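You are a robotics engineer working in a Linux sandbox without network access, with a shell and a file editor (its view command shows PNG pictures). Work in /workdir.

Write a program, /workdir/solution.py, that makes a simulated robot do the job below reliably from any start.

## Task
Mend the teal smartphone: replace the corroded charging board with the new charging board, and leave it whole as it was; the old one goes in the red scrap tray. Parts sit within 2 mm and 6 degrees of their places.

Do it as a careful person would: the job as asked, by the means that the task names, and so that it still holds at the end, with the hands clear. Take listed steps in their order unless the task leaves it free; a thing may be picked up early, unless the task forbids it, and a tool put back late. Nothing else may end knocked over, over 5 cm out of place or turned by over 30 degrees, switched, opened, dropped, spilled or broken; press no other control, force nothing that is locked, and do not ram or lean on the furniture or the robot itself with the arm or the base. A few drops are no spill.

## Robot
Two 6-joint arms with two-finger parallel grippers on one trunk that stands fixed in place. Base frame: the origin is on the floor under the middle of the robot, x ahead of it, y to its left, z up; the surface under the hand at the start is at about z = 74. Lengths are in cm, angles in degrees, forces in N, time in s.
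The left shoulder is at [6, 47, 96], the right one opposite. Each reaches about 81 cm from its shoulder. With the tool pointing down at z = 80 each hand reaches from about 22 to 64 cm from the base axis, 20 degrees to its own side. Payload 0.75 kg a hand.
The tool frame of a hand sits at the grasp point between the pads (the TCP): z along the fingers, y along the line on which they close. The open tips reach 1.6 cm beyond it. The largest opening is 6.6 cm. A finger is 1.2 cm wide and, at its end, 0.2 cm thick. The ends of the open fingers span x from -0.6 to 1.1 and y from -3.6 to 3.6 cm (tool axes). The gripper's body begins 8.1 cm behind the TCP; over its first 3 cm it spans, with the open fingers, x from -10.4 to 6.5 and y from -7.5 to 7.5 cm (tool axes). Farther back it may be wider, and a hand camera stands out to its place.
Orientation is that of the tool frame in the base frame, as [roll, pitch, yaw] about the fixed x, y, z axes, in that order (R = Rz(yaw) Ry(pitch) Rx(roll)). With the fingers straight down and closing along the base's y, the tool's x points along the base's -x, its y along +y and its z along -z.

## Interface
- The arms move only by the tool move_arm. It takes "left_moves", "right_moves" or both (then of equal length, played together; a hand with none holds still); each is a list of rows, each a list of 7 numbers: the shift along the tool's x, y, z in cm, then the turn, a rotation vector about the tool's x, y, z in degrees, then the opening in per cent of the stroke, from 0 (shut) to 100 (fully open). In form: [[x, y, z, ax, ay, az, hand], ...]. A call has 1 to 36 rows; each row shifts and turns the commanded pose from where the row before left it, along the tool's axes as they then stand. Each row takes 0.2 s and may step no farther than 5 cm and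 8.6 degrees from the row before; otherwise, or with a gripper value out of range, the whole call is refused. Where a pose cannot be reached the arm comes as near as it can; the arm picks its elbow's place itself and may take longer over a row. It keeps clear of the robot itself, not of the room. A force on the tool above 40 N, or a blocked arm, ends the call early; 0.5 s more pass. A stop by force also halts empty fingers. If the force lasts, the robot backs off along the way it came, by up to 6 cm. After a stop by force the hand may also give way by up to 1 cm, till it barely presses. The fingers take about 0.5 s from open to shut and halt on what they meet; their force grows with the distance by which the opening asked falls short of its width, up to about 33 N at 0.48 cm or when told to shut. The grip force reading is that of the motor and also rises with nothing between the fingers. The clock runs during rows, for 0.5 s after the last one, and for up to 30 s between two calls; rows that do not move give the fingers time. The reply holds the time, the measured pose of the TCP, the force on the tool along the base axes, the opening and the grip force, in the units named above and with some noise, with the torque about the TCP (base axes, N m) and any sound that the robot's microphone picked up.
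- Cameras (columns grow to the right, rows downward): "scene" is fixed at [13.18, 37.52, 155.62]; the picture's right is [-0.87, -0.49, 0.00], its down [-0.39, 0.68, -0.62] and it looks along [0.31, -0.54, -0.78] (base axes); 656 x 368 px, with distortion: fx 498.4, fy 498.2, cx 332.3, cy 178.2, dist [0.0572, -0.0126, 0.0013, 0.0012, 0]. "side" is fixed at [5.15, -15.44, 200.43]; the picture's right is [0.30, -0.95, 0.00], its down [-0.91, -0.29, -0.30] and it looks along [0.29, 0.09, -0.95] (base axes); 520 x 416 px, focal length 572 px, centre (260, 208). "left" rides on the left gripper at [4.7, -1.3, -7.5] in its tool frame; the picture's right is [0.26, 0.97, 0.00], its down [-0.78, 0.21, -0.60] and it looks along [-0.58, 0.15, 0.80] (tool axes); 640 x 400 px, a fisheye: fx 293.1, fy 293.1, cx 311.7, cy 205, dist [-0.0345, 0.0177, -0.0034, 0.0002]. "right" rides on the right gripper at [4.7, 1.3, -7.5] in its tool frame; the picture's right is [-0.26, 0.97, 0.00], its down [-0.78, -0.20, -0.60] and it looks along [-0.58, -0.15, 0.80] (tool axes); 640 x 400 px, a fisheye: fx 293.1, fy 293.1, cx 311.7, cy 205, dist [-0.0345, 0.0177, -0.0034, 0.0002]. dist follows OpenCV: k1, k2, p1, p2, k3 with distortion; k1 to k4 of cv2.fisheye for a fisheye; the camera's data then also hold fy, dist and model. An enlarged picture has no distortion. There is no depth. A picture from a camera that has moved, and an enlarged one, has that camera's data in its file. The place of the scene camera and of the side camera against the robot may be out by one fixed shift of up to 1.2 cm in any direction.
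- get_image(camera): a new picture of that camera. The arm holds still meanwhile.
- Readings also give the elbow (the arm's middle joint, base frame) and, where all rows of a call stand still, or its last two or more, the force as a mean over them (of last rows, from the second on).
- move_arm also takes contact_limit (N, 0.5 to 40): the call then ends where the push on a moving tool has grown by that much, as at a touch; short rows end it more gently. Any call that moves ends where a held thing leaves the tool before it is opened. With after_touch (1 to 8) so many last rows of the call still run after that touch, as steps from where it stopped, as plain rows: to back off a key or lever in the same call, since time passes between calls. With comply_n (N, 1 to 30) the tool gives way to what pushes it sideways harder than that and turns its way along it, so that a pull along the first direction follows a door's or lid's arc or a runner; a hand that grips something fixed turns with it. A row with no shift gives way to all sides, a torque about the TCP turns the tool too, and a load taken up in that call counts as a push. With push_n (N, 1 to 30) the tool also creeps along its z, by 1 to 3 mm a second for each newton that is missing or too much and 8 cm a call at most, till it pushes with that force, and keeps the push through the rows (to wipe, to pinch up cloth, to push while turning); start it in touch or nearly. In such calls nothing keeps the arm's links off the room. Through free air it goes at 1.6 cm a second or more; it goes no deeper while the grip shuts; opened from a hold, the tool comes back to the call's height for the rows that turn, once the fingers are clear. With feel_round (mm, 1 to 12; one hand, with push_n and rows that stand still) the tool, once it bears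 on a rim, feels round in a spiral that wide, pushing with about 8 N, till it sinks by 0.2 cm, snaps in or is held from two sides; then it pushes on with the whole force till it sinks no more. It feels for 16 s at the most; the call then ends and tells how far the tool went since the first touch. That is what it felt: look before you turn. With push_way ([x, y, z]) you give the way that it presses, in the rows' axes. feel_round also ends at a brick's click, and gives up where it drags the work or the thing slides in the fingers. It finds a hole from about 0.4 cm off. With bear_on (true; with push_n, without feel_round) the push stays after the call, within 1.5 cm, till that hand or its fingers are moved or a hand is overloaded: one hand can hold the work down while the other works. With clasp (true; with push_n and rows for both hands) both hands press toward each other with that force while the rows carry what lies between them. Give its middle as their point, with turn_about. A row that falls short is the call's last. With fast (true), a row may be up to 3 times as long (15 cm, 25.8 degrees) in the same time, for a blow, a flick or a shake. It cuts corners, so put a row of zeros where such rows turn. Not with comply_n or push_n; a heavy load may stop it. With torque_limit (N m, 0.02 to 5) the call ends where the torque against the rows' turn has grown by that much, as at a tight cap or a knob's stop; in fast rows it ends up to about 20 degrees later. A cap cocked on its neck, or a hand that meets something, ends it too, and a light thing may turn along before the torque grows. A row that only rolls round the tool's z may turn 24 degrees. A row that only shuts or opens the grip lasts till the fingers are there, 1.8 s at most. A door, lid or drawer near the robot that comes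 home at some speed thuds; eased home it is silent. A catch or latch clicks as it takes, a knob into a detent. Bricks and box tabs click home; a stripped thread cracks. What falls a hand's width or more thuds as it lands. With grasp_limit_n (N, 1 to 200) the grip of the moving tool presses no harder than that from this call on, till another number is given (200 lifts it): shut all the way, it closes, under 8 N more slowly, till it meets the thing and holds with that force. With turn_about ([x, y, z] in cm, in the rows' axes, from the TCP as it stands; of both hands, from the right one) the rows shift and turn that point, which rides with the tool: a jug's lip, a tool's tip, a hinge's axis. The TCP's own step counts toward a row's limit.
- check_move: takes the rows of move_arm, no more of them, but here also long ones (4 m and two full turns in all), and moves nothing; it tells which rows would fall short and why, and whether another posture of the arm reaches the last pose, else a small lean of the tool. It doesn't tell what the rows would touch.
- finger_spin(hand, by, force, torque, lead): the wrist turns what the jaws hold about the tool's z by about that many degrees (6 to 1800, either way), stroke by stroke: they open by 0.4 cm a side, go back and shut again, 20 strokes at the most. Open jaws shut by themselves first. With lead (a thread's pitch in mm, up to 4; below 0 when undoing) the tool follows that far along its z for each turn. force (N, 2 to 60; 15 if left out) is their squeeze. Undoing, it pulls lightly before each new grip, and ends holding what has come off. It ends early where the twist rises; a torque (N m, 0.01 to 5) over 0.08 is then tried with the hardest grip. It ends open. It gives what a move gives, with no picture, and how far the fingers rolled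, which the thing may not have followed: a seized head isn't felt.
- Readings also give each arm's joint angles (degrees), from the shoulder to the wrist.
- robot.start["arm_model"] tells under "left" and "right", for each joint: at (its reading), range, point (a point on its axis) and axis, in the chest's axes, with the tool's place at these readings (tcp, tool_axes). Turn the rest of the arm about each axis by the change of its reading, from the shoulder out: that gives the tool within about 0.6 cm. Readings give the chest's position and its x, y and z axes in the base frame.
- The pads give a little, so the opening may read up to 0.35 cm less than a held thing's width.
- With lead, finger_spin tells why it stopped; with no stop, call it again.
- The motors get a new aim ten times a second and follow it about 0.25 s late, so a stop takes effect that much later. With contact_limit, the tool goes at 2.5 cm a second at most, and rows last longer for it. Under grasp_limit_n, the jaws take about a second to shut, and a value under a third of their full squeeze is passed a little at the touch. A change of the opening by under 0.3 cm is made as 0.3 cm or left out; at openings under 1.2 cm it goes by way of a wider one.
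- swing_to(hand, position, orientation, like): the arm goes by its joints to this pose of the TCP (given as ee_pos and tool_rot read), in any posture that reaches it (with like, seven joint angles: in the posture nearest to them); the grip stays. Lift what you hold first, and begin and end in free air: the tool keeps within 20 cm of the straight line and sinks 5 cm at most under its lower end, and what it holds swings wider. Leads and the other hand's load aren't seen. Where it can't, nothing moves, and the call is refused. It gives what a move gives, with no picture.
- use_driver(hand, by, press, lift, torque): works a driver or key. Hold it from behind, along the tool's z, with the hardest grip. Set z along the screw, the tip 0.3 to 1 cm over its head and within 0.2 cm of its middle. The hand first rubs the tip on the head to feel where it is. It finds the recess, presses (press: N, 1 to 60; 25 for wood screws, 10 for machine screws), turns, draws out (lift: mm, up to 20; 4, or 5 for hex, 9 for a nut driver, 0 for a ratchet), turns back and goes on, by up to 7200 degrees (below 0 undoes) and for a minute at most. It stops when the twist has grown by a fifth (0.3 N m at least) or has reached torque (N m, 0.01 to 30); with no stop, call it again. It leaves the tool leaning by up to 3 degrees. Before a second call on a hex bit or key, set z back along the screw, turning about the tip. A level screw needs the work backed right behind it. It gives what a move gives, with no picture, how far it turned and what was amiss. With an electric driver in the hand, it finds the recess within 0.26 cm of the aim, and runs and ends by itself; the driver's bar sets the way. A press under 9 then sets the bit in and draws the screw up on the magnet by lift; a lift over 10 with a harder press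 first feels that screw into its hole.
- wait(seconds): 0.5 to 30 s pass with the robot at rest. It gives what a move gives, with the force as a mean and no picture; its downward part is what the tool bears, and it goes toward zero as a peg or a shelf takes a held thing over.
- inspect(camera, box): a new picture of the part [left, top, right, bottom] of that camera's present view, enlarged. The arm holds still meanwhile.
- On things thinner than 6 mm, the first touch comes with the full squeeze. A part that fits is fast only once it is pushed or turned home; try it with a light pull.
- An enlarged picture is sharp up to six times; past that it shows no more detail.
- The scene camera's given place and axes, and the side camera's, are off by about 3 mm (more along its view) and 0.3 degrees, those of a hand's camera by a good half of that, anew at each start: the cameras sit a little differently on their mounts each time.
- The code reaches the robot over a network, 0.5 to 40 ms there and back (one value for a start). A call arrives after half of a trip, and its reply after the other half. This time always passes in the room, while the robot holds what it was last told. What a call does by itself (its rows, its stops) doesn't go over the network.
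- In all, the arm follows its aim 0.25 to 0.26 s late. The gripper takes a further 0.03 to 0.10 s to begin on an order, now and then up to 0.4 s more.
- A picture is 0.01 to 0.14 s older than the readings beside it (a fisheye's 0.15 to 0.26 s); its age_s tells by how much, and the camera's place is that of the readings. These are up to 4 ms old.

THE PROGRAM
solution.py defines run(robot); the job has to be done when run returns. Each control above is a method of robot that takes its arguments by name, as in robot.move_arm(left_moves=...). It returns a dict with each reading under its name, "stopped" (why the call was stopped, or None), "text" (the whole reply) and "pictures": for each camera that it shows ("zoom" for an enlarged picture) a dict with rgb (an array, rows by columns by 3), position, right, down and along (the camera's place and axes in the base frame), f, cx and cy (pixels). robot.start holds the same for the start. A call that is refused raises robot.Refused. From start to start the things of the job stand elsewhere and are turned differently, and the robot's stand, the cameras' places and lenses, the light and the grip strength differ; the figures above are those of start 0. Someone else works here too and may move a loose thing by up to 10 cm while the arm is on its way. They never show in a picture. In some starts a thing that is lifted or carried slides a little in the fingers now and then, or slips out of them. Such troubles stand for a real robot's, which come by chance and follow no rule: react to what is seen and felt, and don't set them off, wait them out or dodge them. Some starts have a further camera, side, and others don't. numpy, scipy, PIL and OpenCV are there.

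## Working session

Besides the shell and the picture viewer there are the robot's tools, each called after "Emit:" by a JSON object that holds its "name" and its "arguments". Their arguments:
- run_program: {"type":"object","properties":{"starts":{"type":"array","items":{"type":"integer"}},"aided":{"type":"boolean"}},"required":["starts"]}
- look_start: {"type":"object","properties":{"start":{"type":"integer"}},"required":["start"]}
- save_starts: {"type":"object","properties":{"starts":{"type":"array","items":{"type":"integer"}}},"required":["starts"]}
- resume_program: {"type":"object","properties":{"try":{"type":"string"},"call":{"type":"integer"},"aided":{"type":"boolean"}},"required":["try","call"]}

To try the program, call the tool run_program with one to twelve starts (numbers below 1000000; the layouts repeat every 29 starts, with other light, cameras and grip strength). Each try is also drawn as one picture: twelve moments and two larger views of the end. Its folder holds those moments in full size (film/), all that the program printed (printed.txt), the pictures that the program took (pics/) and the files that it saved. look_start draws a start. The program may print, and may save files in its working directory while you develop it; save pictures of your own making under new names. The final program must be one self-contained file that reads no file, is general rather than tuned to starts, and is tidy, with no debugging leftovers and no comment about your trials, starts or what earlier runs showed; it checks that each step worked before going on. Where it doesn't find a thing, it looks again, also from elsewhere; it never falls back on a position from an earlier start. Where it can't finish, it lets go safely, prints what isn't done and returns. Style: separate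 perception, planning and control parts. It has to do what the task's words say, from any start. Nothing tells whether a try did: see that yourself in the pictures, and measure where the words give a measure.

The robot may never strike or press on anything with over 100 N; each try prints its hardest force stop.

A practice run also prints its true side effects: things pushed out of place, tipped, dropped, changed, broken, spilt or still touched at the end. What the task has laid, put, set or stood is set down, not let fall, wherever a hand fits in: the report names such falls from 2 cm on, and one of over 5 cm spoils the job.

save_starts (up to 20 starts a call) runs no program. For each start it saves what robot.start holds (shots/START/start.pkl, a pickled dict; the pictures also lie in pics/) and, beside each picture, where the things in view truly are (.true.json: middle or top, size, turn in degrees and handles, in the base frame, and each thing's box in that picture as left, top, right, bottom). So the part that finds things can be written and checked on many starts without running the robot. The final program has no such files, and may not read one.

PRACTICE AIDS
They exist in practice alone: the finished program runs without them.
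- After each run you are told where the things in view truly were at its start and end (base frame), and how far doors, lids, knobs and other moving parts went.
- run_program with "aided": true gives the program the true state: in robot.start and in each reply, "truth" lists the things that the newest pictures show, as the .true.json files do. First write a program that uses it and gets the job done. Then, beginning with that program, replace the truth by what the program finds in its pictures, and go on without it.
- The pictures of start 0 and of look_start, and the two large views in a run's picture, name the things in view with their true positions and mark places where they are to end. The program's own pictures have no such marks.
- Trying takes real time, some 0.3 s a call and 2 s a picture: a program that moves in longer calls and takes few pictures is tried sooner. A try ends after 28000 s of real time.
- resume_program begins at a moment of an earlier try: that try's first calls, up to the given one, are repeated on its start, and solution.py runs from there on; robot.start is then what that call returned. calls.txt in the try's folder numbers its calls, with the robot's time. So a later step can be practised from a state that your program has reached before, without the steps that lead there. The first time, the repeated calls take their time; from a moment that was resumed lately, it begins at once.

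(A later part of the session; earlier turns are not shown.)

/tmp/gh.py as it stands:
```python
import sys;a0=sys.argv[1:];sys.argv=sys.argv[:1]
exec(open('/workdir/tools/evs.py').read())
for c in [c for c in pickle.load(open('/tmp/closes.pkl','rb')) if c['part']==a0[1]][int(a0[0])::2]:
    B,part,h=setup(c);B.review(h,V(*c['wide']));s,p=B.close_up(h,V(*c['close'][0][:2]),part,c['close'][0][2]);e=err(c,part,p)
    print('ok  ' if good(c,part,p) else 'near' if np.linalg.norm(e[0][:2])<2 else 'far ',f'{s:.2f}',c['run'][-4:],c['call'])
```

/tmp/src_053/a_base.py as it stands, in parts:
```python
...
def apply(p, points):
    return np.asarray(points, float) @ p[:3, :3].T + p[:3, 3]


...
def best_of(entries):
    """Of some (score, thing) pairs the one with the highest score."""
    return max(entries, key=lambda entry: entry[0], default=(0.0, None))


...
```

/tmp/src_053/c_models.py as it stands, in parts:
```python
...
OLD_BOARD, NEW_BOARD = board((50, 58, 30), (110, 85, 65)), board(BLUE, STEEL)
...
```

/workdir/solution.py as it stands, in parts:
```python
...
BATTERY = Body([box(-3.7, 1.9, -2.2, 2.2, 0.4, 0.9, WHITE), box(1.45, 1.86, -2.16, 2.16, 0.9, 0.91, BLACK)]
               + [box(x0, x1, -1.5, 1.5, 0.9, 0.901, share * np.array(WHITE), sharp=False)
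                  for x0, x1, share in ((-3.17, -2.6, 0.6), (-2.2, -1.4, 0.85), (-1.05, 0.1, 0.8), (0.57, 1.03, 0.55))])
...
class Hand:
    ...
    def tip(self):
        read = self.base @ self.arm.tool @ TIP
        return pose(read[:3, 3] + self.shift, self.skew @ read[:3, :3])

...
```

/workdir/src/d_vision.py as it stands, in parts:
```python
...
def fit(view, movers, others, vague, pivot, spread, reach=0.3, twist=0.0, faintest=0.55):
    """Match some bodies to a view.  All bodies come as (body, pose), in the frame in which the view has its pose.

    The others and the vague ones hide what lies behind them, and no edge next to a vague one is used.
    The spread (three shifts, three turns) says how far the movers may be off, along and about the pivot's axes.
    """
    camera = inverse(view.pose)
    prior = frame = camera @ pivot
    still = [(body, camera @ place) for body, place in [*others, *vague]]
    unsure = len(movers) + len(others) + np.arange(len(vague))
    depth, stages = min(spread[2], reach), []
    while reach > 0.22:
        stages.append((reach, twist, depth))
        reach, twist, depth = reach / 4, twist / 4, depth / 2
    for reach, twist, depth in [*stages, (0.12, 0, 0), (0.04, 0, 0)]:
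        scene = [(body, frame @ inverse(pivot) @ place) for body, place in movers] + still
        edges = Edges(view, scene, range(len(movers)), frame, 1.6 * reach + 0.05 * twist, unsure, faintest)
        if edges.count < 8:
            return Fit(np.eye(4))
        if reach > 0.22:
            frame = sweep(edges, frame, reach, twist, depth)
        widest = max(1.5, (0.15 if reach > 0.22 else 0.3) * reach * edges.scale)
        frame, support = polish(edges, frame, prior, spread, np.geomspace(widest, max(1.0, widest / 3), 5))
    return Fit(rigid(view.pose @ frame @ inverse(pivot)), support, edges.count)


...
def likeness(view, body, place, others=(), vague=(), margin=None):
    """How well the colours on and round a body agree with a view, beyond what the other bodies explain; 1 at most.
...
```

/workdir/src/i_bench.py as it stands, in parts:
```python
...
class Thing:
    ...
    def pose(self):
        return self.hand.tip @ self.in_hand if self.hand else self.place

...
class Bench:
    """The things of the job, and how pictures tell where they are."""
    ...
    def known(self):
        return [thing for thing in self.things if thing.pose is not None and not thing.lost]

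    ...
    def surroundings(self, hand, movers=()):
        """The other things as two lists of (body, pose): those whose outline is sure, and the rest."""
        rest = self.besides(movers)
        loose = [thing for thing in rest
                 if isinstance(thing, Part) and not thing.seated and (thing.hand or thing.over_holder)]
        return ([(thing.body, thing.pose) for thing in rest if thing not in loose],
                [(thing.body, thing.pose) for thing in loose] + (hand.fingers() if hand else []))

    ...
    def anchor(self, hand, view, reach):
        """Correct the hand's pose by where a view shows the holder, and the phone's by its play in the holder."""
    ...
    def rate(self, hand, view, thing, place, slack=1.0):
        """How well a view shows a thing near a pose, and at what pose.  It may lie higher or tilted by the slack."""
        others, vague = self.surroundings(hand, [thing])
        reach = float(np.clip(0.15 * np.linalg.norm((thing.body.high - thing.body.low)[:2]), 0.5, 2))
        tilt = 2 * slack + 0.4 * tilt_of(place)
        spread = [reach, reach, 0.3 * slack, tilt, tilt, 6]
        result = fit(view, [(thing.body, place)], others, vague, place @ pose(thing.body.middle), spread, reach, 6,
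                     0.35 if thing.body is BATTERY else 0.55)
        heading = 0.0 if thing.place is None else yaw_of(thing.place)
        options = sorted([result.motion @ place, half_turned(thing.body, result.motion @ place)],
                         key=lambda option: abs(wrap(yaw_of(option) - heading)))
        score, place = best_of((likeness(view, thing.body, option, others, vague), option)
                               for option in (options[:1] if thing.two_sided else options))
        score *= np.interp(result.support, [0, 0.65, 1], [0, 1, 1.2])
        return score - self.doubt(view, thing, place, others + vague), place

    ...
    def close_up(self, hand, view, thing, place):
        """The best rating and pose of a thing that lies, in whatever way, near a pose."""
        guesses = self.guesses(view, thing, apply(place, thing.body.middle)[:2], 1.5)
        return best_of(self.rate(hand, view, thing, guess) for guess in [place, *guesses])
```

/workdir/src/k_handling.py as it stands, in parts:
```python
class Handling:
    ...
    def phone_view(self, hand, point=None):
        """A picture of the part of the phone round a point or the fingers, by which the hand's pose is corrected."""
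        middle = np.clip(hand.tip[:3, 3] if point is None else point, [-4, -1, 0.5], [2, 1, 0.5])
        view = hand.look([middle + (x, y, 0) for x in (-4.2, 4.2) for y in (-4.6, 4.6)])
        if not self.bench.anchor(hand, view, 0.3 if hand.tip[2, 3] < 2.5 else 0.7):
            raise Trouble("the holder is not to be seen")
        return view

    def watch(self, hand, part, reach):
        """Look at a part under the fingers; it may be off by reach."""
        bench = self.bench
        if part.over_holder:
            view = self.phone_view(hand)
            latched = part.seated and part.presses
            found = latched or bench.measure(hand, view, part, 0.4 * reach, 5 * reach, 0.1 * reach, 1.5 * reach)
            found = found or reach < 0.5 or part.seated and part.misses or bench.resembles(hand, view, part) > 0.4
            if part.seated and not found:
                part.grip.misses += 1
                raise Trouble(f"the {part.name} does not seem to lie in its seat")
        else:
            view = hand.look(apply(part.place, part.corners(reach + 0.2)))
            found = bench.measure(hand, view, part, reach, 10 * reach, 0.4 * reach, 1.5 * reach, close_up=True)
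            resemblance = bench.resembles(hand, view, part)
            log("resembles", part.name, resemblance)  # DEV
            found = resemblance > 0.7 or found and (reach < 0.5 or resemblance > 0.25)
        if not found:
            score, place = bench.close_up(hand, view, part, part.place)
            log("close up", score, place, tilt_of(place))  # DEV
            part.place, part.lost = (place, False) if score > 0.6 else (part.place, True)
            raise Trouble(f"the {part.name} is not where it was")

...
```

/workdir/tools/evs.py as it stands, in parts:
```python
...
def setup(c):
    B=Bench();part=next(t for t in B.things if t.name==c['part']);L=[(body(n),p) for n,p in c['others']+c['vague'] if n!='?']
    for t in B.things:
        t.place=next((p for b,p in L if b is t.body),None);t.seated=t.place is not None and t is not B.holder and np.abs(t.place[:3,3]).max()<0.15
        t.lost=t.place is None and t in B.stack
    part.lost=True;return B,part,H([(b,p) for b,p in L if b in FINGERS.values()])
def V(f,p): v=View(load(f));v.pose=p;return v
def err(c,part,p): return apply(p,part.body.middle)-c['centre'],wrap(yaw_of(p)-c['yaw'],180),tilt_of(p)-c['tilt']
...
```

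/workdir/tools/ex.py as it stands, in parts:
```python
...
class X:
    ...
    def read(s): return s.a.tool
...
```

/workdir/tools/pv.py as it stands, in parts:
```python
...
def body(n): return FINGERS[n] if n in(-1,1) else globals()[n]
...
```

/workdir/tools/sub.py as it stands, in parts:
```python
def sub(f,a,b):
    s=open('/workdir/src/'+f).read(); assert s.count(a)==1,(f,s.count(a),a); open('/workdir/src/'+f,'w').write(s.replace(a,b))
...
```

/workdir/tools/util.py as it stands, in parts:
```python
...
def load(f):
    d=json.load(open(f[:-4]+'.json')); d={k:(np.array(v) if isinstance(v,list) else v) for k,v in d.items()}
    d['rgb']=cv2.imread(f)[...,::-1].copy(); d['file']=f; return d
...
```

```bash
cd /workdir; cat > /tmp/x2.py <<'EOF'
def close_up(self, hand, view, thing, place):
    guesses = self.guesses(view, thing, apply(place, thing.body.middle)[:2], 1.5)
    best = best_of(self.rate(hand, view, thing, guess) for guess in [place, *guesses])
    sight = apply(best[1], thing.body.middle) - view.pose[:3, 3]
    more = [self.rate(hand, view, thing, pose(sight * drop / -sight[2]) @ best[1]) for drop in (0, 0.5, 1.0) if thing.wide]
    if os.environ.get('V'): print([(round(s,2),err(c,thing,p)[0][2].round(1),round(err(c,thing,p)[2])) for s,p in [best]+more])
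    return best_of([best] + more)
Bench.close_up=close_up
EOF
V=1 X=/tmp/x2.py python3 tools/evs.py 0/2 battery > /tmp/a.txt & V=1 X=/tmp/x2.py python3 tools/evs.py 1/2 battery > /tmp/b.txt; wait; cat /tmp/a.txt /tmp/b.txt | sed 's/np.float64//g'
```

```text
046_2024:185 battery t0   wide 0.00 false 0.12 8s
[((0.72), (0.1), 1), ((0.72), (0.1), 1), ((0.72), (0.1), 1), ((0.53), (-1.0), 1)]
052_2037:177 battery t0   wide 0.68 false 0.06 7s | close 0.72 [ 0.  -0.3  0.1] y-1 t1 2s ok
[((0.58), (0.0), 0), ((0.58), (0.0), 0), ((0.58), (-0.0), 0), ((0.5), (-0.5), 0)]
053_2047:416 battery t23  wide 0.56 false 0.06 6s | close 0.58 [0. 0. 0.] y1 t0 2s ok
[((0.53), (0.4), 2), ((0.53), (0.3), 2), ((0.56), (0.1), 1), ((0.04), (-0.7), 1)]
053_2049:347 battery t25  wide 0.44 false 0.36 8s | close 0.56 [0.  0.  0.1] y-0 t1 5s ok
[((0.49), (0.6), 0), ((0.49), (0.6), 0), ((0.49), (0.6), 0), ((0.12), (-0.5), -1)]
053_2051:308 battery t25  wide 0.50 false 0.16 7s | close 0.49 [-0.3  0.2  0.6] y-0 t-0 6s BAD
[((0.53), (1.1), 11), ((0.54), (1.1), 11), ((0.52), (0.1), 0), ((0.52), (0.1), 1)]
053_2053:734 battery t16  wide 0.54 false 0.11 6s | close 0.54 [-0.3 -0.1  1.1] y1 t11 3s BAD
[((0.79), (-0.0), 1), ((0.79), (-0.0), 1), ((0.77), (-0.0), 0), ((-0.2), (-1.0), 0)]
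046_2032:167 battery t6   wide 0.80 false 0.39 6s | close 0.79 [0. 0. 0.] y0 t1 4s ok
[((0.51), (0.2), 0), ((0.56), (-0.0), 0), ((0.51), (0.2), 0), ((0.45), (-0.3), 0)]
052_2038:159 battery t17  wide 0.47 false 0.02 7s | close 0.56 [-0.1  0.   0. ] y2 t-0 3s ok
[((0.56), (-0.1), -1), ((0.56), (-0.1), -1), ((0.56), (-0.1), -1), ((0.26), (-1.2), -1)]
053_2048:397 battery t25  wide 0.52 false 0.02 5s | close 0.56 [ 0.   0.  -0.1] y-1 t-1 3s ok
[((0.64), (-0.1), 1), ((0.64), (-0.1), 1), ((0.64), (-0.1), 1), ((0.33), (-0.7), 2)]
053_2050:326 battery t25  wide 0.61 false 0.00 6s | close 0.64 [ 0.   0.  -0.1] y0 t1 3s ok
[((0.62), (0.1), -1), ((0.62), (0.1), -1), ((0.62), (0.1), -1), ((0.21), (-1.0), -1)]
053_2052:393 battery t5   wide 0.60 false 0.12 6s | close 0.62 [-0.1 -0.1  0.1] y-1 t-1 2s ok
[((0.51), (0.5), 1), ((0.51), (0.5), 1), ((0.52), (0.4), 1), ((0.59), (0.3), 0)]
053_2054:293 battery t17  wide 0.44 false 0.08 8s | close 0.59 [-0.1 -0.2  0.3] y0 t-0 4s ok
```

```bash
cd /workdir; cat > /tmp/p5.py <<'EOF'
exec(open('/workdir/tools/sub.py').read())
sub('i_bench.py','''        return best_of(self.rate(hand, view, thing, guess) for guess in [place, *guesses])
''','''        score, place = best_of(self.rate(hand, view, thing, guess) for guess in [place, *guesses])
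        sight = apply(place, thing.body.middle) - view.pose[:3, 3]
        lower = [pose(sight * drop / abs(sight[2])) @ place for drop in (0, 0.5, 1.0) if thing.wide]
        return best_of([(score, place)] + [self.rate(hand, view, thing, guess) for guess in lower])
''')
sub('i_bench.py','''        result = fit(view, [(thing.body, place)], others, vague, place @ pose(thing.body.middle), spread, reach, 6,
                     0.35 if thing.body is BATTERY else 0.55)
''','''        result = fit(view, [(thing.body, place)], others, vague, place @ pose(thing.body.middle), spread, reach, 6,
                     faintest=0.35 if thing.body is BATTERY else 0.55)
''')
sub('d_vision.py','''    The spread (three shifts, three turns) says how far the movers may be off, along and about the pivot's axes.
''','''    The spread (three shifts, three turns) says how far the movers may be off, along and about the pivot's axes.
    Edges that should show less contrast than faintest are left out.
''')
sub('k_handling.py','''        if not self.bench.anchor(hand, view, 0.3 if hand.tip[2, 3] < 2.5 else 0.7):
''','''        hidden = any(thing.trail and thing.over_holder for thing in self.bench.known())
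        if not self.bench.anchor(hand, view, 0.3 if hand.tip[2, 3] < 2.5 else 0.7) and not hidden:
''')
sub('k_handling.py','''score > 0.6 else (part.place, True)''','''score > 0.5 else (part.place, True)''')
EOF
python3 /tmp/p5.py; grep -n "0\.42\|0\.62" src/k_handling.py; echo '{}' > dev.json; tools/mk.sh; python3 -c "import ast;ast.parse(open('solution.py').read())"; cat tools/sm.sh
```

```text
67:        best = 0.42, None
80:                if new and score > 0.15 and best[0] < 0.62 and len(spots) < 3:
85:            if best[0] >= 0.62:
#!/bin/bash
# sm.sh RUN : summary of a batch
for d in /workdir/runs/$1_*; do echo "== $(basename $d)"; grep "TROUBLE\|FAILED\|thud\|Error" $d/out.txt | sed 's/  */ /g;s/; the commanded.*//;s/(the readings.*//' | cut -c1-150; done
python3 /workdir/tools/ok.py $1 | grep -v ' ok$'
```

```bash
cd /workdir; export OMP_NUM_THREADS=1; for p in "connector guard" "loudspeaker" "link cable" "charging coil" "corroded board"; do python3 /tmp/gh.py 0 "$p" > /tmp/g0.txt & python3 /tmp/gh.py 1 "$p" > /tmp/g1.txt; wait; echo "$p"; for k in ok near far; do echo "  $k" $(cat /tmp/g[01].txt | grep ^$k | awk '{print $2}' | sort -r | (if [ $k = ok ]; then tail -12; else head -14; fi)); done; cat /tmp/g[01].txt | grep ^far | sort -r | head -3 | tr '\n' ' '; echo; done
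```

```text
connector guard
  ok 1.11 1.10 1.10 1.10 1.09 1.08 1.08 1.07 1.07 1.06 1.04 1.00
  near 0.69 0.68 0.33 0.20 0.16 0.15 0.09 0.06
  far 0.51 0.47 0.42 0.42 0.42 0.41 0.39 0.39 0.39 0.37 0.36 0.35 0.34 0.33
far  0.51 2052 201 far  0.47 2048 293 far  0.42 2053 472 
loudspeaker
  ok 1.03 0.97 0.89 0.87 0.86 0.79 0.71 0.71 0.68 0.61 0.56 0.50
  near 0.45 0.43 0.27 0.19 0.11
  far 0.31 0.26 0.20 0.18 0.18 0.16 0.15 0.11 0.05 0.02 0.01 -0.23 -0.21 -0.18
far  0.31 2053 637 far  0.26 2053 615 far  0.20 2027 369 
link cable
  ok 0.68 0.68 0.65 0.64 0.60 0.60 0.51 0.51 0.50 0.47 0.38 0.35
  near 0.43 0.43 0.40 0.36 0.29 0.28 0.24
  far 0.39 0.21 0.21
far  0.39 2024 245 far  0.21 2049 646 far  0.21 2049 593 
charging coil
  ok 0.86 0.82 0.82 0.78 0.78 0.73 0.73 0.70 0.62 0.31 0.29 0.29
  near
  far 0.22 0.22 0.09
far  0.22 2031 621 far  0.22 2031 131 far  0.09 2031 116 
corroded board
  ok 0.97 0.76 0.74 0.73 0.72 0.72 0.69 0.66 0.61 0.41 0.36
  near 0.42 0.41 0.41 0.36 0.35 0.35 0.33 0.31 0.30 0.26 0.24 0.18 0.17
  far 0.94 0.94 0.94 0.91 0.91 0.90 0.87 0.79 0.74 0.63 0.63 0.57 0.57 0.55
far  0.94 2033 440 far  0.94 2033 300 far  0.94 2033 284 
```

```bash
cd /workdir; cat > /tmp/t.py <<'EOF'
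import sys;sys.argv=sys.argv[:1]
exec(open('/workdir/tools/evs.py').read())
n=0
for c in [c for c in pickle.load(open('/tmp/closes.pkl','rb')) if 'board' in c['part']]:
    if not c['near'] and not('2033' in c['run'] and c['call'] in(440,300,284,286)): continue
    B,part,h=setup(c);v=V(*c['close'][0][:2]);s,p=B.close_up(h,v,part,c['close'][0][2]);ot,vg=B.surroundings(h,[part])
    print(c['run'][-4:],c['call'],c['part'],c['near'],c['tilt'],f'{s:.2f} old {likeness(v,OLD_BOARD,p,ot,vg):.2f} new {likeness(v,NEW_BOARD,p,ot,vg):.2f}')
EOF
python3 /tmp/t.py
```

```text
2001 273 new board True 14 0.92 old 0.63 new 0.83
2002 234 corroded board True 0 0.97 old 0.89 new 0.61
2006 295 new board True 13 0.81 old 0.56 new 0.82
2020 316 new board True 0 0.89 old 0.11 new 0.81
2023 240 corroded board True 0 0.72 old 0.67 new 0.36
2023 258 corroded board True 0 0.61 old 0.56 new 0.23
2023 263 corroded board True 0 0.69 old 0.64 new 0.30
2024 354 new board True 15 0.87 old 0.52 new 0.81
2027 524 corroded board True 180 0.26 old 0.47 new 0.17
2027 529 corroded board True 180 0.24 old 0.43 new 0.15
2029 416 new board True 176 0.19 old 0.02 new 0.46
2029 426 new board True 176 0.25 old 0.05 new 0.45
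2030 346 new board True 0 0.94 old 0.51 new 0.86
2033 284 corroded board False 0 0.94 old 0.84 new 0.50
2033 286 corroded board False 0 0.63 old 0.58 new 0.81
2033 300 corroded board False 0 0.94 old 0.84 new 0.50
2033 440 corroded board False 0 0.94 old 0.83 new 0.47
2047 625 corroded board True 180 0.35 old 0.54 new 0.19
2047 630 corroded board True 180 0.18 old 0.40 new 0.14
2048 665 corroded board True 176 0.42 old 0.61 new 0.15
2048 670 corroded board True 176 0.30 old 0.56 new 0.11
2049 698 corroded board True 11 0.33 old 0.43 new 0.02
2049 703 corroded board True 11 0.31 old 0.36 new 0.09
2049 730 corroded board True 11 0.41 old 0.42 new 0.02
2049 787 corroded board True 11 0.41 old 0.42 new 0.03
2050 554 corroded board True 22 0.36 old 0.38 new 0.30
2050 559 corroded board True 22 0.41 old 0.47 new 0.44
2051 557 corroded board True 156 0.36 old 0.59 new 0.18
2051 565 corroded board True 156 0.35 old 0.55 new 0.12
2052 621 corroded board True 24 0.66 old 0.64 new 0.22
2053 991 corroded board True 28 0.76 old 0.73 new 0.15
2053 1043 corroded board True 3 0.72 old 0.65 new 0.03
2053 1048 corroded board True 3 0.74 old 0.69 new 0.09
2054 522 corroded board True 0 0.74 old 0.70 new 0.38
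```

```bash
cd /workdir; cat > /tmp/p6.py <<'EOF'
exec(open('/workdir/tools/sub.py').read())
sub('i_bench.py','''        score *= np.interp(result.support, [0, 0.65, 1], [0, 1, 1.2])
''','''        twin = {self.old: self.new, self.new: self.old}.get(thing)
        if twin and likeness(view, twin.body, place, others, vague) > score + 0.1:
            score = 0.0
        score *= np.interp(result.support, [0, 0.65, 1], [0, 1, 1.2])
''')
sub('k_handling.py','best = 0.42, None','best = 0.33, None')
EOF
python3 /tmp/p6.py; tools/mk.sh; cat dev.json; cp -r src /tmp/src_054
```

```text
{}
```

Emit:
{"name": "run_program", "arguments": {"starts": [2055,2056,2057,2058,2059,2060,2061,2062,2063,2064,2065,2066], "aided": true}}

```text
start 2055: the program ran to its end; ended at 833 s after 721 calls; force stops 0; side effects: none; picture: runs/054_start2055/film.png
truly, at the start (base frame, cm): new charging board middle [43.0, 8.0, 75.3], turned -90.0 degrees; smartphone frame middle [48.8, -4.5, 76.0], turned -90.0 degrees; teal back cover middle [48.8, -4.5, 76.3], turned -90.0 degrees; scrap top [53.5, 9.5, 74.4], turned -90.0 degrees; display module middle [45.5, -31.2, 75.3], turned -90.0 degrees; earpiece capsule middle [45.5, -37.3, 75.3], turned -90.0 degrees; round loudspeaker middle [56.0, -31.2, 75.4], turned -90.0 degrees; red scrap tray middle [53.5, 9.5, 75.1], turned -90.0 degrees; white torch lamp middle [45.5, -42.0, 75.4], turned -90.0 degrees
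truly, at the end (base frame, cm): new charging board middle [43.8, -4.5, 75.9], turned -90.0 degrees; white battery middle [47.9, -4.6, 76.0], turned -90.0 degrees; charging coil middle [48.0, -4.5, 76.2], turned -90.0 degrees; smartphone frame middle [48.8, -4.5, 76.0], turned -90.0 degrees; amber link cable middle [47.8, -5.3, 75.9], turned -90.0 degrees; connector guard middle [43.8, -5.1, 76.4], turned -90.0 degrees; teal back cover middle [48.8, -4.5, 76.3], turned -90.0 degrees; corroded charging board middle [52.3, 11.3, 74.6], turned -90.0 degrees; scrap top [53.5, 9.5, 74.4], turned -90.0 degrees; earpiece capsule middle [45.5, -37.3, 75.3], turned -90.0 degrees; white torch lamp middle [45.5, -42.0, 75.4], turned -90.0 degrees; display module middle [45.5, -31.2, 75.3], turned -90.0 degrees; rubber keypad middle [45.5, -48.0, 75.4], turned -90.0 degrees; round loudspeaker middle [56.0, -31.2, 75.4], turned -90.0 degrees; grey chassis middle [58.0, -39.0, 75.7], turned -90.0 degrees; front housing middle [58.0, -48.0, 75.6], turned -90.0 degrees
Trying again: the new board is not where it was.

start 2056: the program ran to its end; ended at 705 s after 604 calls; force stops 0; side effects: none; picture: runs/054_start2056/film.png
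truly, at the start (base frame, cm): new charging board middle [38.0, 8.0, 75.3], turned -90.0 degrees; smartphone frame middle [43.8, -4.5, 76.0], turned -90.0 degrees; teal back cover middle [43.8, -4.5, 76.3], turned -90.0 degrees; scrap top [48.5, 9.5, 74.4], turned -90.0 degrees; display module middle [40.5, -31.2, 75.3], turned -90.0 degrees; red scrap tray middle [48.5, 9.5, 75.1], turned -90.0 degrees; earpiece capsule middle [40.5, -37.3, 75.3], turned -90.0 degrees; round loudspeaker middle [51.0, -31.2, 75.4], turned -90.0 degrees; smartphone leaflet middle [67.2, -4.7, 87.3], turned -92.0 degrees; white torch lamp middle [40.5, -42.0, 75.4], turned -90.0 degrees; grey chassis middle [53.0, -39.0, 75.7], turned -90.0 degrees; rubber keypad middle [40.5, -48.0, 75.4], turned -90.0 degrees
truly, at the end (base frame, cm): new charging board middle [38.8, -4.5, 75.9], turned -90.0 degrees; white battery middle [42.9, -4.5, 76.0], turned -90.0 degrees; square loudspeaker middle [38.8, -3.0, 76.2], turned -90.0 degrees; charging coil middle [43.0, -4.5, 76.2], turned -90.0 degrees; smartphone frame middle [43.8, -4.5, 76.0], turned -90.0 degrees; amber link cable middle [42.8, -5.3, 75.9], turned -90.0 degrees; connector guard middle [38.8, -5.1, 76.4], turned -89.0 degrees; teal back cover middle [43.8, -4.5, 76.3], turned -90.0 degrees; corroded charging board middle [49.0, 9.1, 74.6], turned -121.0 degrees; scrap top [48.6, 9.4, 74.4], turned -90.0 degrees; earpiece capsule middle [40.5, -37.3, 75.3], turned -90.0 degrees; white torch lamp middle [40.5, -42.0, 75.4], turned -90.0 degrees; display module middle [40.5, -31.2, 75.3], turned -90.0 degrees; rubber keypad middle [40.5, -48.0, 75.4], turned -90.0 degrees; round loudspeaker middle [51.0, -31.2, 75.4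], turned -90.0 degrees; grey chassis middle [53.0, -39.0, 75.7], turned -90.0 degrees

start 2057: the program ran to its end; ended at 759 s after 671 calls; force stops 0; side effects: none; picture: runs/054_start2057/film.png
truly, at the start (base frame, cm): new charging board middle [43.0, 8.0, 75.3], turned -90.0 degrees; smartphone frame middle [48.8, -4.5, 76.0], turned -90.0 degrees; teal back cover middle [48.8, -4.5, 76.3], turned -90.0 degrees; scrap top [53.5, 9.5, 74.4], turned -90.0 degrees; red scrap tray middle [53.5, 9.5, 75.1], turned -90.0 degrees; display module middle [45.5, -31.2, 75.3], turned -90.0 degrees; earpiece capsule middle [45.5, -37.3, 75.3], turned -90.0 degrees; round loudspeaker middle [56.0, -31.2, 75.4], turned -90.0 degrees; grey chassis middle [58.0, -39.0, 75.7], turned -90.0 degrees; smartphone leaflet middle [74.5, -8.6, 87.3], turned -84.0 degrees; rubber keypad middle [45.5, -48.0, 75.4], turned -90.0 degrees
truly, at the end (base frame, cm): new charging board middle [43.8, -4.5, 75.9], turned -90.0 degrees; white battery middle [47.9, -4.5, 76.0], turned -90.0 degrees; square loudspeaker middle [43.8, -3.0, 76.2], turned -90.0 degrees; charging coil middle [48.0, -4.5, 76.2], turned -90.0 degrees; smartphone frame middle [48.8, -4.5, 76.0], turned -90.0 degrees; amber link cable middle [47.8, -5.3, 75.9], turned -90.0 degrees; connector guard middle [43.8, -5.1, 76.4], turned -90.0 degrees; teal back cover middle [48.8, -4.5, 76.3], turned -90.0 degrees; corroded charging board middle [55.2, 11.2, 74.6], turned 180.0 degrees; scrap top [53.5, 9.5, 74.4], turned -90.0 degrees; earpiece capsule middle [45.5, -37.3, 75.3], turned -90.0 degrees; white torch lamp middle [45.5, -42.0, 75.4], turned -90.0 degrees; display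 module middle [45.5, -31.2, 75.3], turned -90.0 degrees; rubber keypad middle [45.5, -48.0, 75.4], turned -90.0 degrees; round loudspeaker middle [56.0, -31.2, 75.4], turned -90.0 degrees; grey chassis middle [58.0, -39.0, 75.7], turned -90.0 degrees
Trying again: the new board is not where it was.

start 2058: the program ran to its end; ended at 826 s after 399 calls; force stops 0; side effects: none; picture: runs/054_start2058/film.png
truly, at the start (base frame, cm): new charging board middle [38.0, 8.0, 75.3], turned -90.0 degrees; smartphone frame middle [43.8, -4.5, 76.0], turned -90.0 degrees; teal back cover middle [43.8, -4.5, 76.3], turned -90.0 degrees; scrap top [49.6, 5.0, 74.4], turned -179.0 degrees; display module middle [40.5, -31.2, 75.3], turned -90.0 degrees; red scrap tray middle [49.6, 5.0, 75.1], turned -179.0 degrees; earpiece capsule middle [40.5, -37.3, 75.3], turned -90.0 degrees
truly, at the end (base frame, cm): new charging board middle [38.0, 8.0, 75.3], turned -90.0 degrees; white battery middle [42.9, -4.5, 76.0], turned -90.0 degrees; square loudspeaker middle [38.8, -2.9, 76.2], turned -90.0 degrees; charging coil middle [30.2, 3.8, 74.3], turned 0.0 degrees; smartphone frame middle [43.8, -4.5, 76.0], turned -90.0 degrees; amber link cable middle [42.8, -5.3, 75.9], turned -90.0 degrees; connector guard middle [34.5, -3.0, 74.8], turned -92.0 degrees; teal back cover middle [29.2, -12.4, 74.5], turned 0.0 degrees; corroded charging board middle [38.8, -4.5, 75.9], turned -90.0 degrees; scrap top [49.6, 5.0, 74.4], turned -179.0 degrees; earpiece capsule middle [40.5, -37.3, 75.3], turned -90.0 degrees; white torch lamp middle [40.5, -42.0, 75.4], turned -90.0 degrees; display module middle [40.5, -31.2, 75.3], turned -90.0 degrees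; rubber keypad middle [40.5, -48.0, 75.4], turned -90.0 degrees; round loudspeaker middle [51.0, -31.2, 75.4], turned -90.0 degrees; grey chassis middle [53.0, -39.0, 75.7], turned -90.0 degrees
Trying again: the right arm stopped in row 8 (right hand): the held thing left the tool; the commanded pose is now the measured one.
Trying again: the connector guard is not to be seen.
Trying again: the connector guard is not to be seen.
Trying again: the connector guard is not to be seen.
Trying again: the connector guard is not to be seen.
Trying again: the connector guard is not to be seen.
FAILED Trouble('the connector guard is not to be seen')

start 2059: the program ran to its end; ended at 730 s after 636 calls; force stops 0; side effects: none; picture: runs/054_start2059/film.png
truly, at the start (base frame, cm): new charging board middle [43.0, 8.0, 75.3], turned -90.0 degrees; smartphone frame middle [48.8, -4.5, 76.0], turned -90.0 degrees; teal back cover middle [48.8, -4.5, 76.3], turned -90.0 degrees; scrap top [34.6, -7.0, 74.4], turned -84.0 degrees; red scrap tray middle [34.6, -7.0, 75.1], turned -84.0 degrees; display module middle [45.5, -31.2, 75.3], turned -90.0 degrees; earpiece capsule middle [45.5, -37.3, 75.3], turned -90.0 degrees; round loudspeaker middle [56.0, -31.2, 75.4], turned -90.0 degrees; white torch lamp middle [45.5, -42.0, 75.4], turned -90.0 degrees; grey chassis middle [58.0, -39.0, 75.7], turned -90.0 degrees; rubber keypad middle [45.5, -48.0, 75.4], turned -90.0 degrees; smartphone leaflet middle [72.4, -6.9, 87.3], turned -93.0 degrees
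truly, at the end (base frame, cm): new charging board middle [43.8, -4.5, 75.9], turned -89.0 degrees; white battery middle [47.9, -4.5, 76.0], turned -90.0 degrees; square loudspeaker middle [43.8, -2.9, 76.2], turned -90.0 degrees; charging coil middle [48.0, -4.5, 76.2], turned -90.0 degrees; smartphone frame middle [48.8, -4.5, 76.0], turned -90.0 degrees; connector guard middle [43.8, -5.1, 76.4], turned -90.0 degrees; teal back cover middle [48.8, -4.5, 76.3], turned -90.0 degrees; corroded charging board middle [34.6, -7.3, 74.6], turned -90.0 degrees; scrap top [34.6, -7.0, 74.4], turned -84.0 degrees; earpiece capsule middle [45.5, -37.3, 75.3], turned -90.0 degrees; white torch lamp middle [45.5, -42.0, 75.4], turned -90.0 degrees; display module middle [45.5, -31.2, 75.3], turned -90.0 degrees; rubber keypad middle [45.5, -48.0, 75.4], turned -90.0 degrees; round loudspeaker middle [56.0, -31.2, 75.4], turned -90.0 degrees; grey chassis middle [58.0, -39.0, 75.7], turned -90.0 degrees; front housing middle [58.0, -48.0, 75.6], turned -90.0 degrees

start 2060: the program ran to its end; ended at 681 s after 606 calls; force stops 0; side effects: none; picture: runs/054_start2060/film.png
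truly, at the start (base frame, cm): new charging board middle [38.0, 18.0, 75.3], turned -90.0 degrees; smartphone frame middle [43.8, 5.5, 76.0], turned -90.0 degrees; teal back cover middle [43.8, 5.5, 76.3], turned -90.0 degrees; scrap top [48.5, 19.5, 74.4], turned -90.0 degrees; display module middle [40.5, -21.2, 75.3], turned -90.0 degrees; red scrap tray middle [48.5, 19.5, 75.1], turned -90.0 degrees; earpiece capsule middle [40.5, -27.3, 75.3], turned -90.0 degrees; round loudspeaker middle [51.0, -21.2, 75.4], turned -90.0 degrees; white torch lamp middle [40.5, -32.0, 75.4], turned -90.0 degrees; grey chassis middle [53.0, -29.0, 75.7], turned -90.0 degrees; rubber keypad middle [40.5, -38.0, 75.4], turned -90.0 degrees; smartphone leaflet middle [71.0, 5.8, 87.3], turned -89.0 degrees; front housing middle [53.0, -38.0, 75.6], turned -90.0 degrees
truly, at the end (base frame, cm): new charging board middle [38.8, 5.5, 75.9], turned -90.0 degrees; white battery middle [42.9, 5.5, 76.0], turned -90.0 degrees; square loudspeaker middle [38.8, 7.0, 76.2], turned -90.0 degrees; charging coil middle [42.9, 5.5, 76.2], turned -90.0 degrees; smartphone frame middle [43.8, 5.5, 75.9], turned -90.0 degrees; amber link cable middle [42.8, 4.7, 75.9], turned -90.0 degrees; connector guard middle [38.8, 5.0, 76.4], turned -90.0 degrees; teal back cover middle [43.8, 5.5, 76.3], turned -90.0 degrees; corroded charging board middle [48.5, 19.6, 74.6], turned -90.0 degrees; scrap top [48.5, 19.5, 74.4], turned -90.0 degrees; rubber keypad middle [40.5, -38.0, 75.4], turned -90.0 degrees; white torch lamp middle [40.5, -32.0, 75.4], turned -90.0 degrees; earpiece capsule middle [40.5, -27.3, 75.3], turned -90.0 degrees; display module middle [40.5, -21.2, 75.3], turned -90.0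 degrees; front housing middle [53.0, -38.0, 75.6], turned -90.0 degrees; grey chassis middle [53.0, -29.0, 75.7], turned -90.0 degrees

start 2061: the program ran to its end; ended at 846 s after 693 calls; force stops 0; side effects: none; picture: runs/054_start2061/film.png
truly, at the start (base frame, cm): new charging board middle [38.0, 13.0, 75.3], turned -90.0 degrees; smartphone frame middle [43.8, 0.5, 76.0], turned -90.0 degrees; teal back cover middle [43.8, 0.5, 76.3], turned -90.0 degrees; scrap top [48.5, 14.5, 74.4], turned -90.0 degrees; display module middle [40.5, -26.2, 75.3], turned -90.0 degrees; earpiece capsule middle [40.5, -32.3, 75.3], turned -90.0 degrees; round loudspeaker middle [51.0, -26.2, 75.4], turned -90.0 degrees; white torch lamp middle [40.5, -37.0, 75.4], turned -90.0 degrees; grey chassis middle [53.0, -34.0, 75.7], turned -90.0 degrees; red scrap tray middle [48.5, 14.5, 75.1], turned -90.0 degrees; rubber keypad middle [40.5, -43.0, 75.4], turned -90.0 degrees; smartphone leaflet middle [72.2, -1.3, 87.3], turned -91.0 degrees
truly, at the end (base frame, cm): new charging board middle [38.8, 0.5, 75.9], turned -90.0 degrees; square loudspeaker middle [38.7, 2.0, 76.2], turned -90.0 degrees; charging coil middle [43.0, 0.6, 76.2], turned -90.0 degrees; smartphone frame middle [43.8, 0.5, 76.0], turned -90.0 degrees; connector guard middle [38.8, -0.1, 76.4], turned -90.0 degrees; teal back cover middle [43.8, 0.5, 76.3], turned -90.0 degrees; corroded charging board middle [48.3, 14.4, 74.6], turned -89.0 degrees; scrap top [48.5, 14.5, 74.4], turned -90.0 degrees; white torch lamp middle [40.5, -37.0, 75.4], turned -90.0 degrees; rubber keypad middle [40.5, -43.0, 75.4], turned -90.0 degrees; earpiece capsule middle [40.5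, -32.3, 75.3], turned -90.0 degrees; display module middle [40.5, -26.2, 75.3], turned -90.0 degrees; grey chassis middle [53.0, -34.0, 75.7], turned -90.0 degrees; front housing middle [53.0, -43.0, 75.6], turned -90.0 degrees; round loudspeaker middle [51.0, -26.2, 75.4], turned -90.0 degrees; red scrap tray middle [48.5, 14.5, 75.1], turned -90.0 degrees
Trying again: the left arm stopped in row 5 (left hand): the held thing left the tool; the commanded pose is now the measured one.
Trying again: the link cable is not where it was.

start 2062: the program ran to its end; ended at 708 s after 620 calls; force stops 0; side effects: none; picture: runs/054_start2062/film.png
truly, at the start (base frame, cm): new charging board middle [43.0, 3.0, 75.3], turned -90.0 degrees; smartphone frame middle [48.8, -9.5, 76.0], turned -90.0 degrees; teal back cover middle [48.8, -9.5, 76.3], turned -90.0 degrees; scrap top [53.5, 4.5, 74.4], turned -90.0 degrees; display module middle [45.5, -36.2, 75.3], turned -90.0 degrees; earpiece capsule middle [45.5, -42.3, 75.3], turned -90.0 degrees; round loudspeaker middle [56.0, -36.2, 75.4], turned -90.0 degrees; white torch lamp middle [45.5, -47.0, 75.4], turned -90.0 degrees; grey chassis middle [58.0, -44.0, 75.7], turned -90.0 degrees; rubber keypad middle [45.5, -53.0, 75.4], turned -90.0 degrees; red scrap tray middle [53.5, 4.5, 75.1], turned -90.0 degrees; front housing middle [58.0, -53.0, 75.6], turned -90.0 degrees; smartphone leaflet middle [77.2, -13.9, 87.3], turned -77.0 degrees
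truly, at the end (base frame, cm): new charging board middle [43.8, -9.5, 75.9], turned -91.0 degrees; white battery middle [47.9, -9.5, 76.0], turned -90.0 degrees; square loudspeaker middle [43.8, -8.0, 76.2], turned -90.0 degrees; charging coil middle [48.0, -9.5, 76.2], turned -90.0 degrees; smartphone frame middle [48.8, -9.5, 76.0], turned -90.0 degrees; amber link cable middle [47.8, -10.3, 75.9], turned -90.0 degrees; connector guard middle [43.8, -10.1, 76.4], turned -90.0 degrees; teal back cover middle [48.8, -9.5, 76.3], turned -90.0 degrees; corroded charging board middle [55.1, 6.3, 74.6], turned -120.0 degrees; scrap top [53.7, 4.3, 74.4], turned -90.0 degrees; display module middle [45.5, -36.2, 75.3], turned -90.0 degrees; earpiece capsule middle [45.5, -42.3, 75.3], turned -90.0 degrees; white torch lamp middle [45.5, -47.0, 75.4], turned -90.0 degrees; rubber keypad middle [45.5, -53.0, 75.4], turned -90.0 degrees; round loudspeaker middle [56.0, -36.2, 75.4], turned -90.0 degrees; grey chassis middle [58.0, -44.0, 75.7], turned -90.0 degrees

start 2063: the program ran to its end; ended at 665 s after 588 calls; force stops 0; side effects: none; picture: runs/054_start2063/film.png
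truly, at the start (base frame, cm): new charging board middle [38.0, 8.0, 75.3], turned -90.0 degrees; smartphone frame middle [43.8, -4.5, 76.0], turned -90.0 degrees; teal back cover middle [43.8, -4.5, 76.3], turned -90.0 degrees; scrap top [30.1, 4.9, 74.4], turned 100.0 degrees; red scrap tray middle [30.1, 4.9, 75.1], turned 100.0 degrees; display module middle [40.5, -31.2, 75.3], turned -90.0 degrees; earpiece capsule middle [40.5, -37.3, 75.3], turned -90.0 degrees; round loudspeaker middle [51.0, -31.2, 75.4], turned -90.0 degrees; white torch lamp middle [40.5, -42.0, 75.4], turned -90.0 degrees; grey chassis middle [53.0, -39.0, 75.7], turned -90.0 degrees
truly, at the end (base frame, cm): new charging board middle [38.8, -4.5, 75.9], turned -90.0 degrees; smartphone frame middle [43.8, -4.5, 76.0], turned -90.0 degrees; teal back cover middle [43.8, -4.5, 76.3], turned -90.0 degrees; corroded charging board middle [30.2, 4.9, 74.6], turned -90.0 degrees; scrap top [30.1, 4.9, 74.4], turned 100.0 degrees; earpiece capsule middle [40.5, -37.3, 75.3], turned -90.0 degrees; white torch lamp middle [40.5, -42.0, 75.4], turned -90.0 degrees; display module middle [40.5, -31.2, 75.3], turned -90.0 degrees; rubber keypad middle [40.5, -48.0, 75.4], turned -90.0 degrees; round loudspeaker middle [51.0, -31.2, 75.4], turned -90.0 degrees; grey chassis middle [53.0, -39.0, 75.7], turned -90.0 degrees; front housing middle [53.0, -48.0, 75.6], turned -90.0 degrees; red scrap tray middle [30.1, 4.9, 75.1], turned 100.0 degrees; green main board middle [53.0, -68.0, 75.3], turned -90.0 degrees

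start 2064: the program ran to its end; ended at 903 s after 832 calls; force stops 0; side effects: none; picture: runs/054_start2064/film.png
truly, at the start (base frame, cm): new charging board middle [43.0, 8.0, 75.3], turned -90.0 degrees; smartphone frame middle [48.8, -4.5, 76.0], turned -90.0 degrees; teal back cover middle [48.8, -4.5, 76.3], turned -90.0 degrees; scrap top [53.5, 9.5, 74.4], turned -90.0 degrees; red scrap tray middle [53.5, 9.5, 75.1], turned -90.0 degrees; display module middle [45.5, -31.2, 75.3], turned -90.0 degrees; earpiece capsule middle [45.5, -37.3, 75.3], turned -90.0 degrees; round loudspeaker middle [56.0, -31.2, 75.4], turned -90.0 degrees; white torch lamp middle [45.5, -42.0, 75.4], turned -90.0 degrees
truly, at the end (base frame, cm): new charging board middle [43.8, -4.5, 75.9], turned -90.0 degrees; white battery middle [47.9, -4.5, 76.0], turned -90.0 degrees; charging coil middle [48.0, -4.5, 76.2], turned -90.0 degrees; smartphone frame middle [48.8, -4.5, 76.0], turned -90.0 degrees; amber link cable middle [47.8, -5.3, 75.9], turned -89.0 degrees; connector guard middle [43.8, -5.1, 76.4], turned -90.0 degrees; teal back cover middle [48.8, -4.5, 76.3], turned -90.0 degrees; corroded charging board middle [55.1, 11.4, 74.6], turned -120.0 degrees; scrap top [53.5, 9.5, 74.4], turned -90.0 degrees; earpiece capsule middle [45.5, -37.3, 75.3], turned -90.0 degrees; white torch lamp middle [45.5, -42.0, 75.4], turned -90.0 degrees; display module middle [45.5, -31.2, 75.3], turned -90.0 degrees; rubber keypad middle [45.5, -48.0, 75.4], turned -90.0 degrees; round loudspeaker middle [56.0, -31.2, 75.4], turned -90.0 degrees; grey chassis middle [58.0, -39.0, 75.7], turned -90.0 degrees; front housing middle [58.0, -48.0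, 75.6], turned -90.0 degrees
Trying again: the holder is not to be seen.
Trying again: the holder is not to be seen.
Trying again: the holder is not to be seen.
Trying again: the holder is not to be seen.

start 2065: the program ran to its end; ended at 682 s after 617 calls; force stops 0; side effects: none; picture: runs/054_start2065/film.png
truly, at the start (base frame, cm): new charging board middle [43.0, 18.0, 75.3], turned -90.0 degrees; smartphone frame middle [48.8, 5.5, 76.0], turned -90.0 degrees; teal back cover middle [48.8, 5.5, 76.3], turned -90.0 degrees; scrap top [53.5, 19.5, 74.4], turned -90.0 degrees; red scrap tray middle [53.5, 19.5, 75.1], turned -90.0 degrees; display module middle [45.5, -21.2, 75.3], turned -90.0 degrees; earpiece capsule middle [45.5, -27.3, 75.3], turned -90.0 degrees
truly, at the end (base frame, cm): new charging board middle [43.8, 5.5, 75.9], turned -90.0 degrees; white battery middle [47.9, 5.5, 76.0], turned -90.0 degrees; square loudspeaker middle [43.8, 7.0, 76.2], turned -90.0 degrees; charging coil middle [48.0, 5.5, 76.2], turned -90.0 degrees; smartphone frame middle [48.8, 5.5, 76.0], turned -90.0 degrees; amber link cable middle [47.9, 4.7, 75.9], turned -90.0 degrees; connector guard middle [43.8, 4.9, 76.4], turned -91.0 degrees; teal back cover middle [48.8, 5.5, 76.3], turned -90.0 degrees; corroded charging board middle [53.4, 19.6, 74.6], turned -90.0 degrees; scrap top [53.5, 19.5, 74.4], turned -90.0 degrees; rubber keypad middle [45.5, -38.0, 75.4], turned -90.0 degrees; white torch lamp middle [45.5, -32.0, 75.4], turned -90.0 degrees; earpiece capsule middle [45.5, -27.3, 75.3], turned -90.0 degrees; display module middle [45.5, -21.2, 75.3], turned -90.0 degrees; front housing middle [58.0,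 -38.0, 75.6], turned -90.0 degrees; grey chassis middle [58.0, -29.0, 75.7], turned -90.0 degrees
Trying again: the new board did not drop into its seat.

start 2066: the program ran to its end; ended at 742 s after 647 calls; force stops 0; side effects: none; picture: runs/054_start2066/film.png
truly, at the start (base frame, cm): new charging board middle [38.0, 8.0, 75.3], turned -90.0 degrees; smartphone frame middle [43.8, -4.5, 76.0], turned -90.0 degrees; teal back cover middle [43.8, -4.5, 76.3], turned -90.0 degrees; scrap top [48.5, 9.5, 74.4], turned -90.0 degrees; red scrap tray middle [48.5, 9.5, 75.1], turned -90.0 degrees; display module middle [40.5, -31.2, 75.3], turned -90.0 degrees; earpiece capsule middle [40.5, -37.3, 75.3], turned -90.0 degrees; round loudspeaker middle [51.0, -31.2, 75.4], turned -90.0 degrees
truly, at the end (base frame, cm): new charging board middle [38.8, -4.5, 75.9], turned -90.0 degrees; white battery middle [42.9, -4.6, 76.0], turned -90.0 degrees; square loudspeaker middle [38.8, -3.0, 76.2], turned -90.0 degrees; charging coil middle [43.0, -4.5, 76.2], turned -90.0 degrees; smartphone frame middle [43.8, -4.5, 76.0], turned -90.0 degrees; amber link cable middle [42.8, -5.3, 75.9], turned -90.0 degrees; connector guard middle [38.8, -5.1, 76.4], turned -90.0 degrees; teal back cover middle [43.8, -4.5, 76.3], turned -90.0 degrees; corroded charging board middle [47.9, 10.0, 74.6], turned -89.0 degrees; scrap top [48.6, 9.4, 74.4], turned -90.0 degrees; earpiece capsule middle [40.5, -37.3, 75.3], turned -90.0 degrees; white torch lamp middle [40.5, -42.0, 75.4], turned -90.0 degrees; display module middle [40.5, -31.2, 75.3], turned -90.0 degrees; rubber keypad middle [40.5, -48.0, 75.4], turned -90.0 degrees; grey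 chassis middle [53.0, -39.0, 75.7], turned -90.0 degrees; round loudspeaker middle [51.0, -31.2, 75.4], turned -90.0 degrees
```

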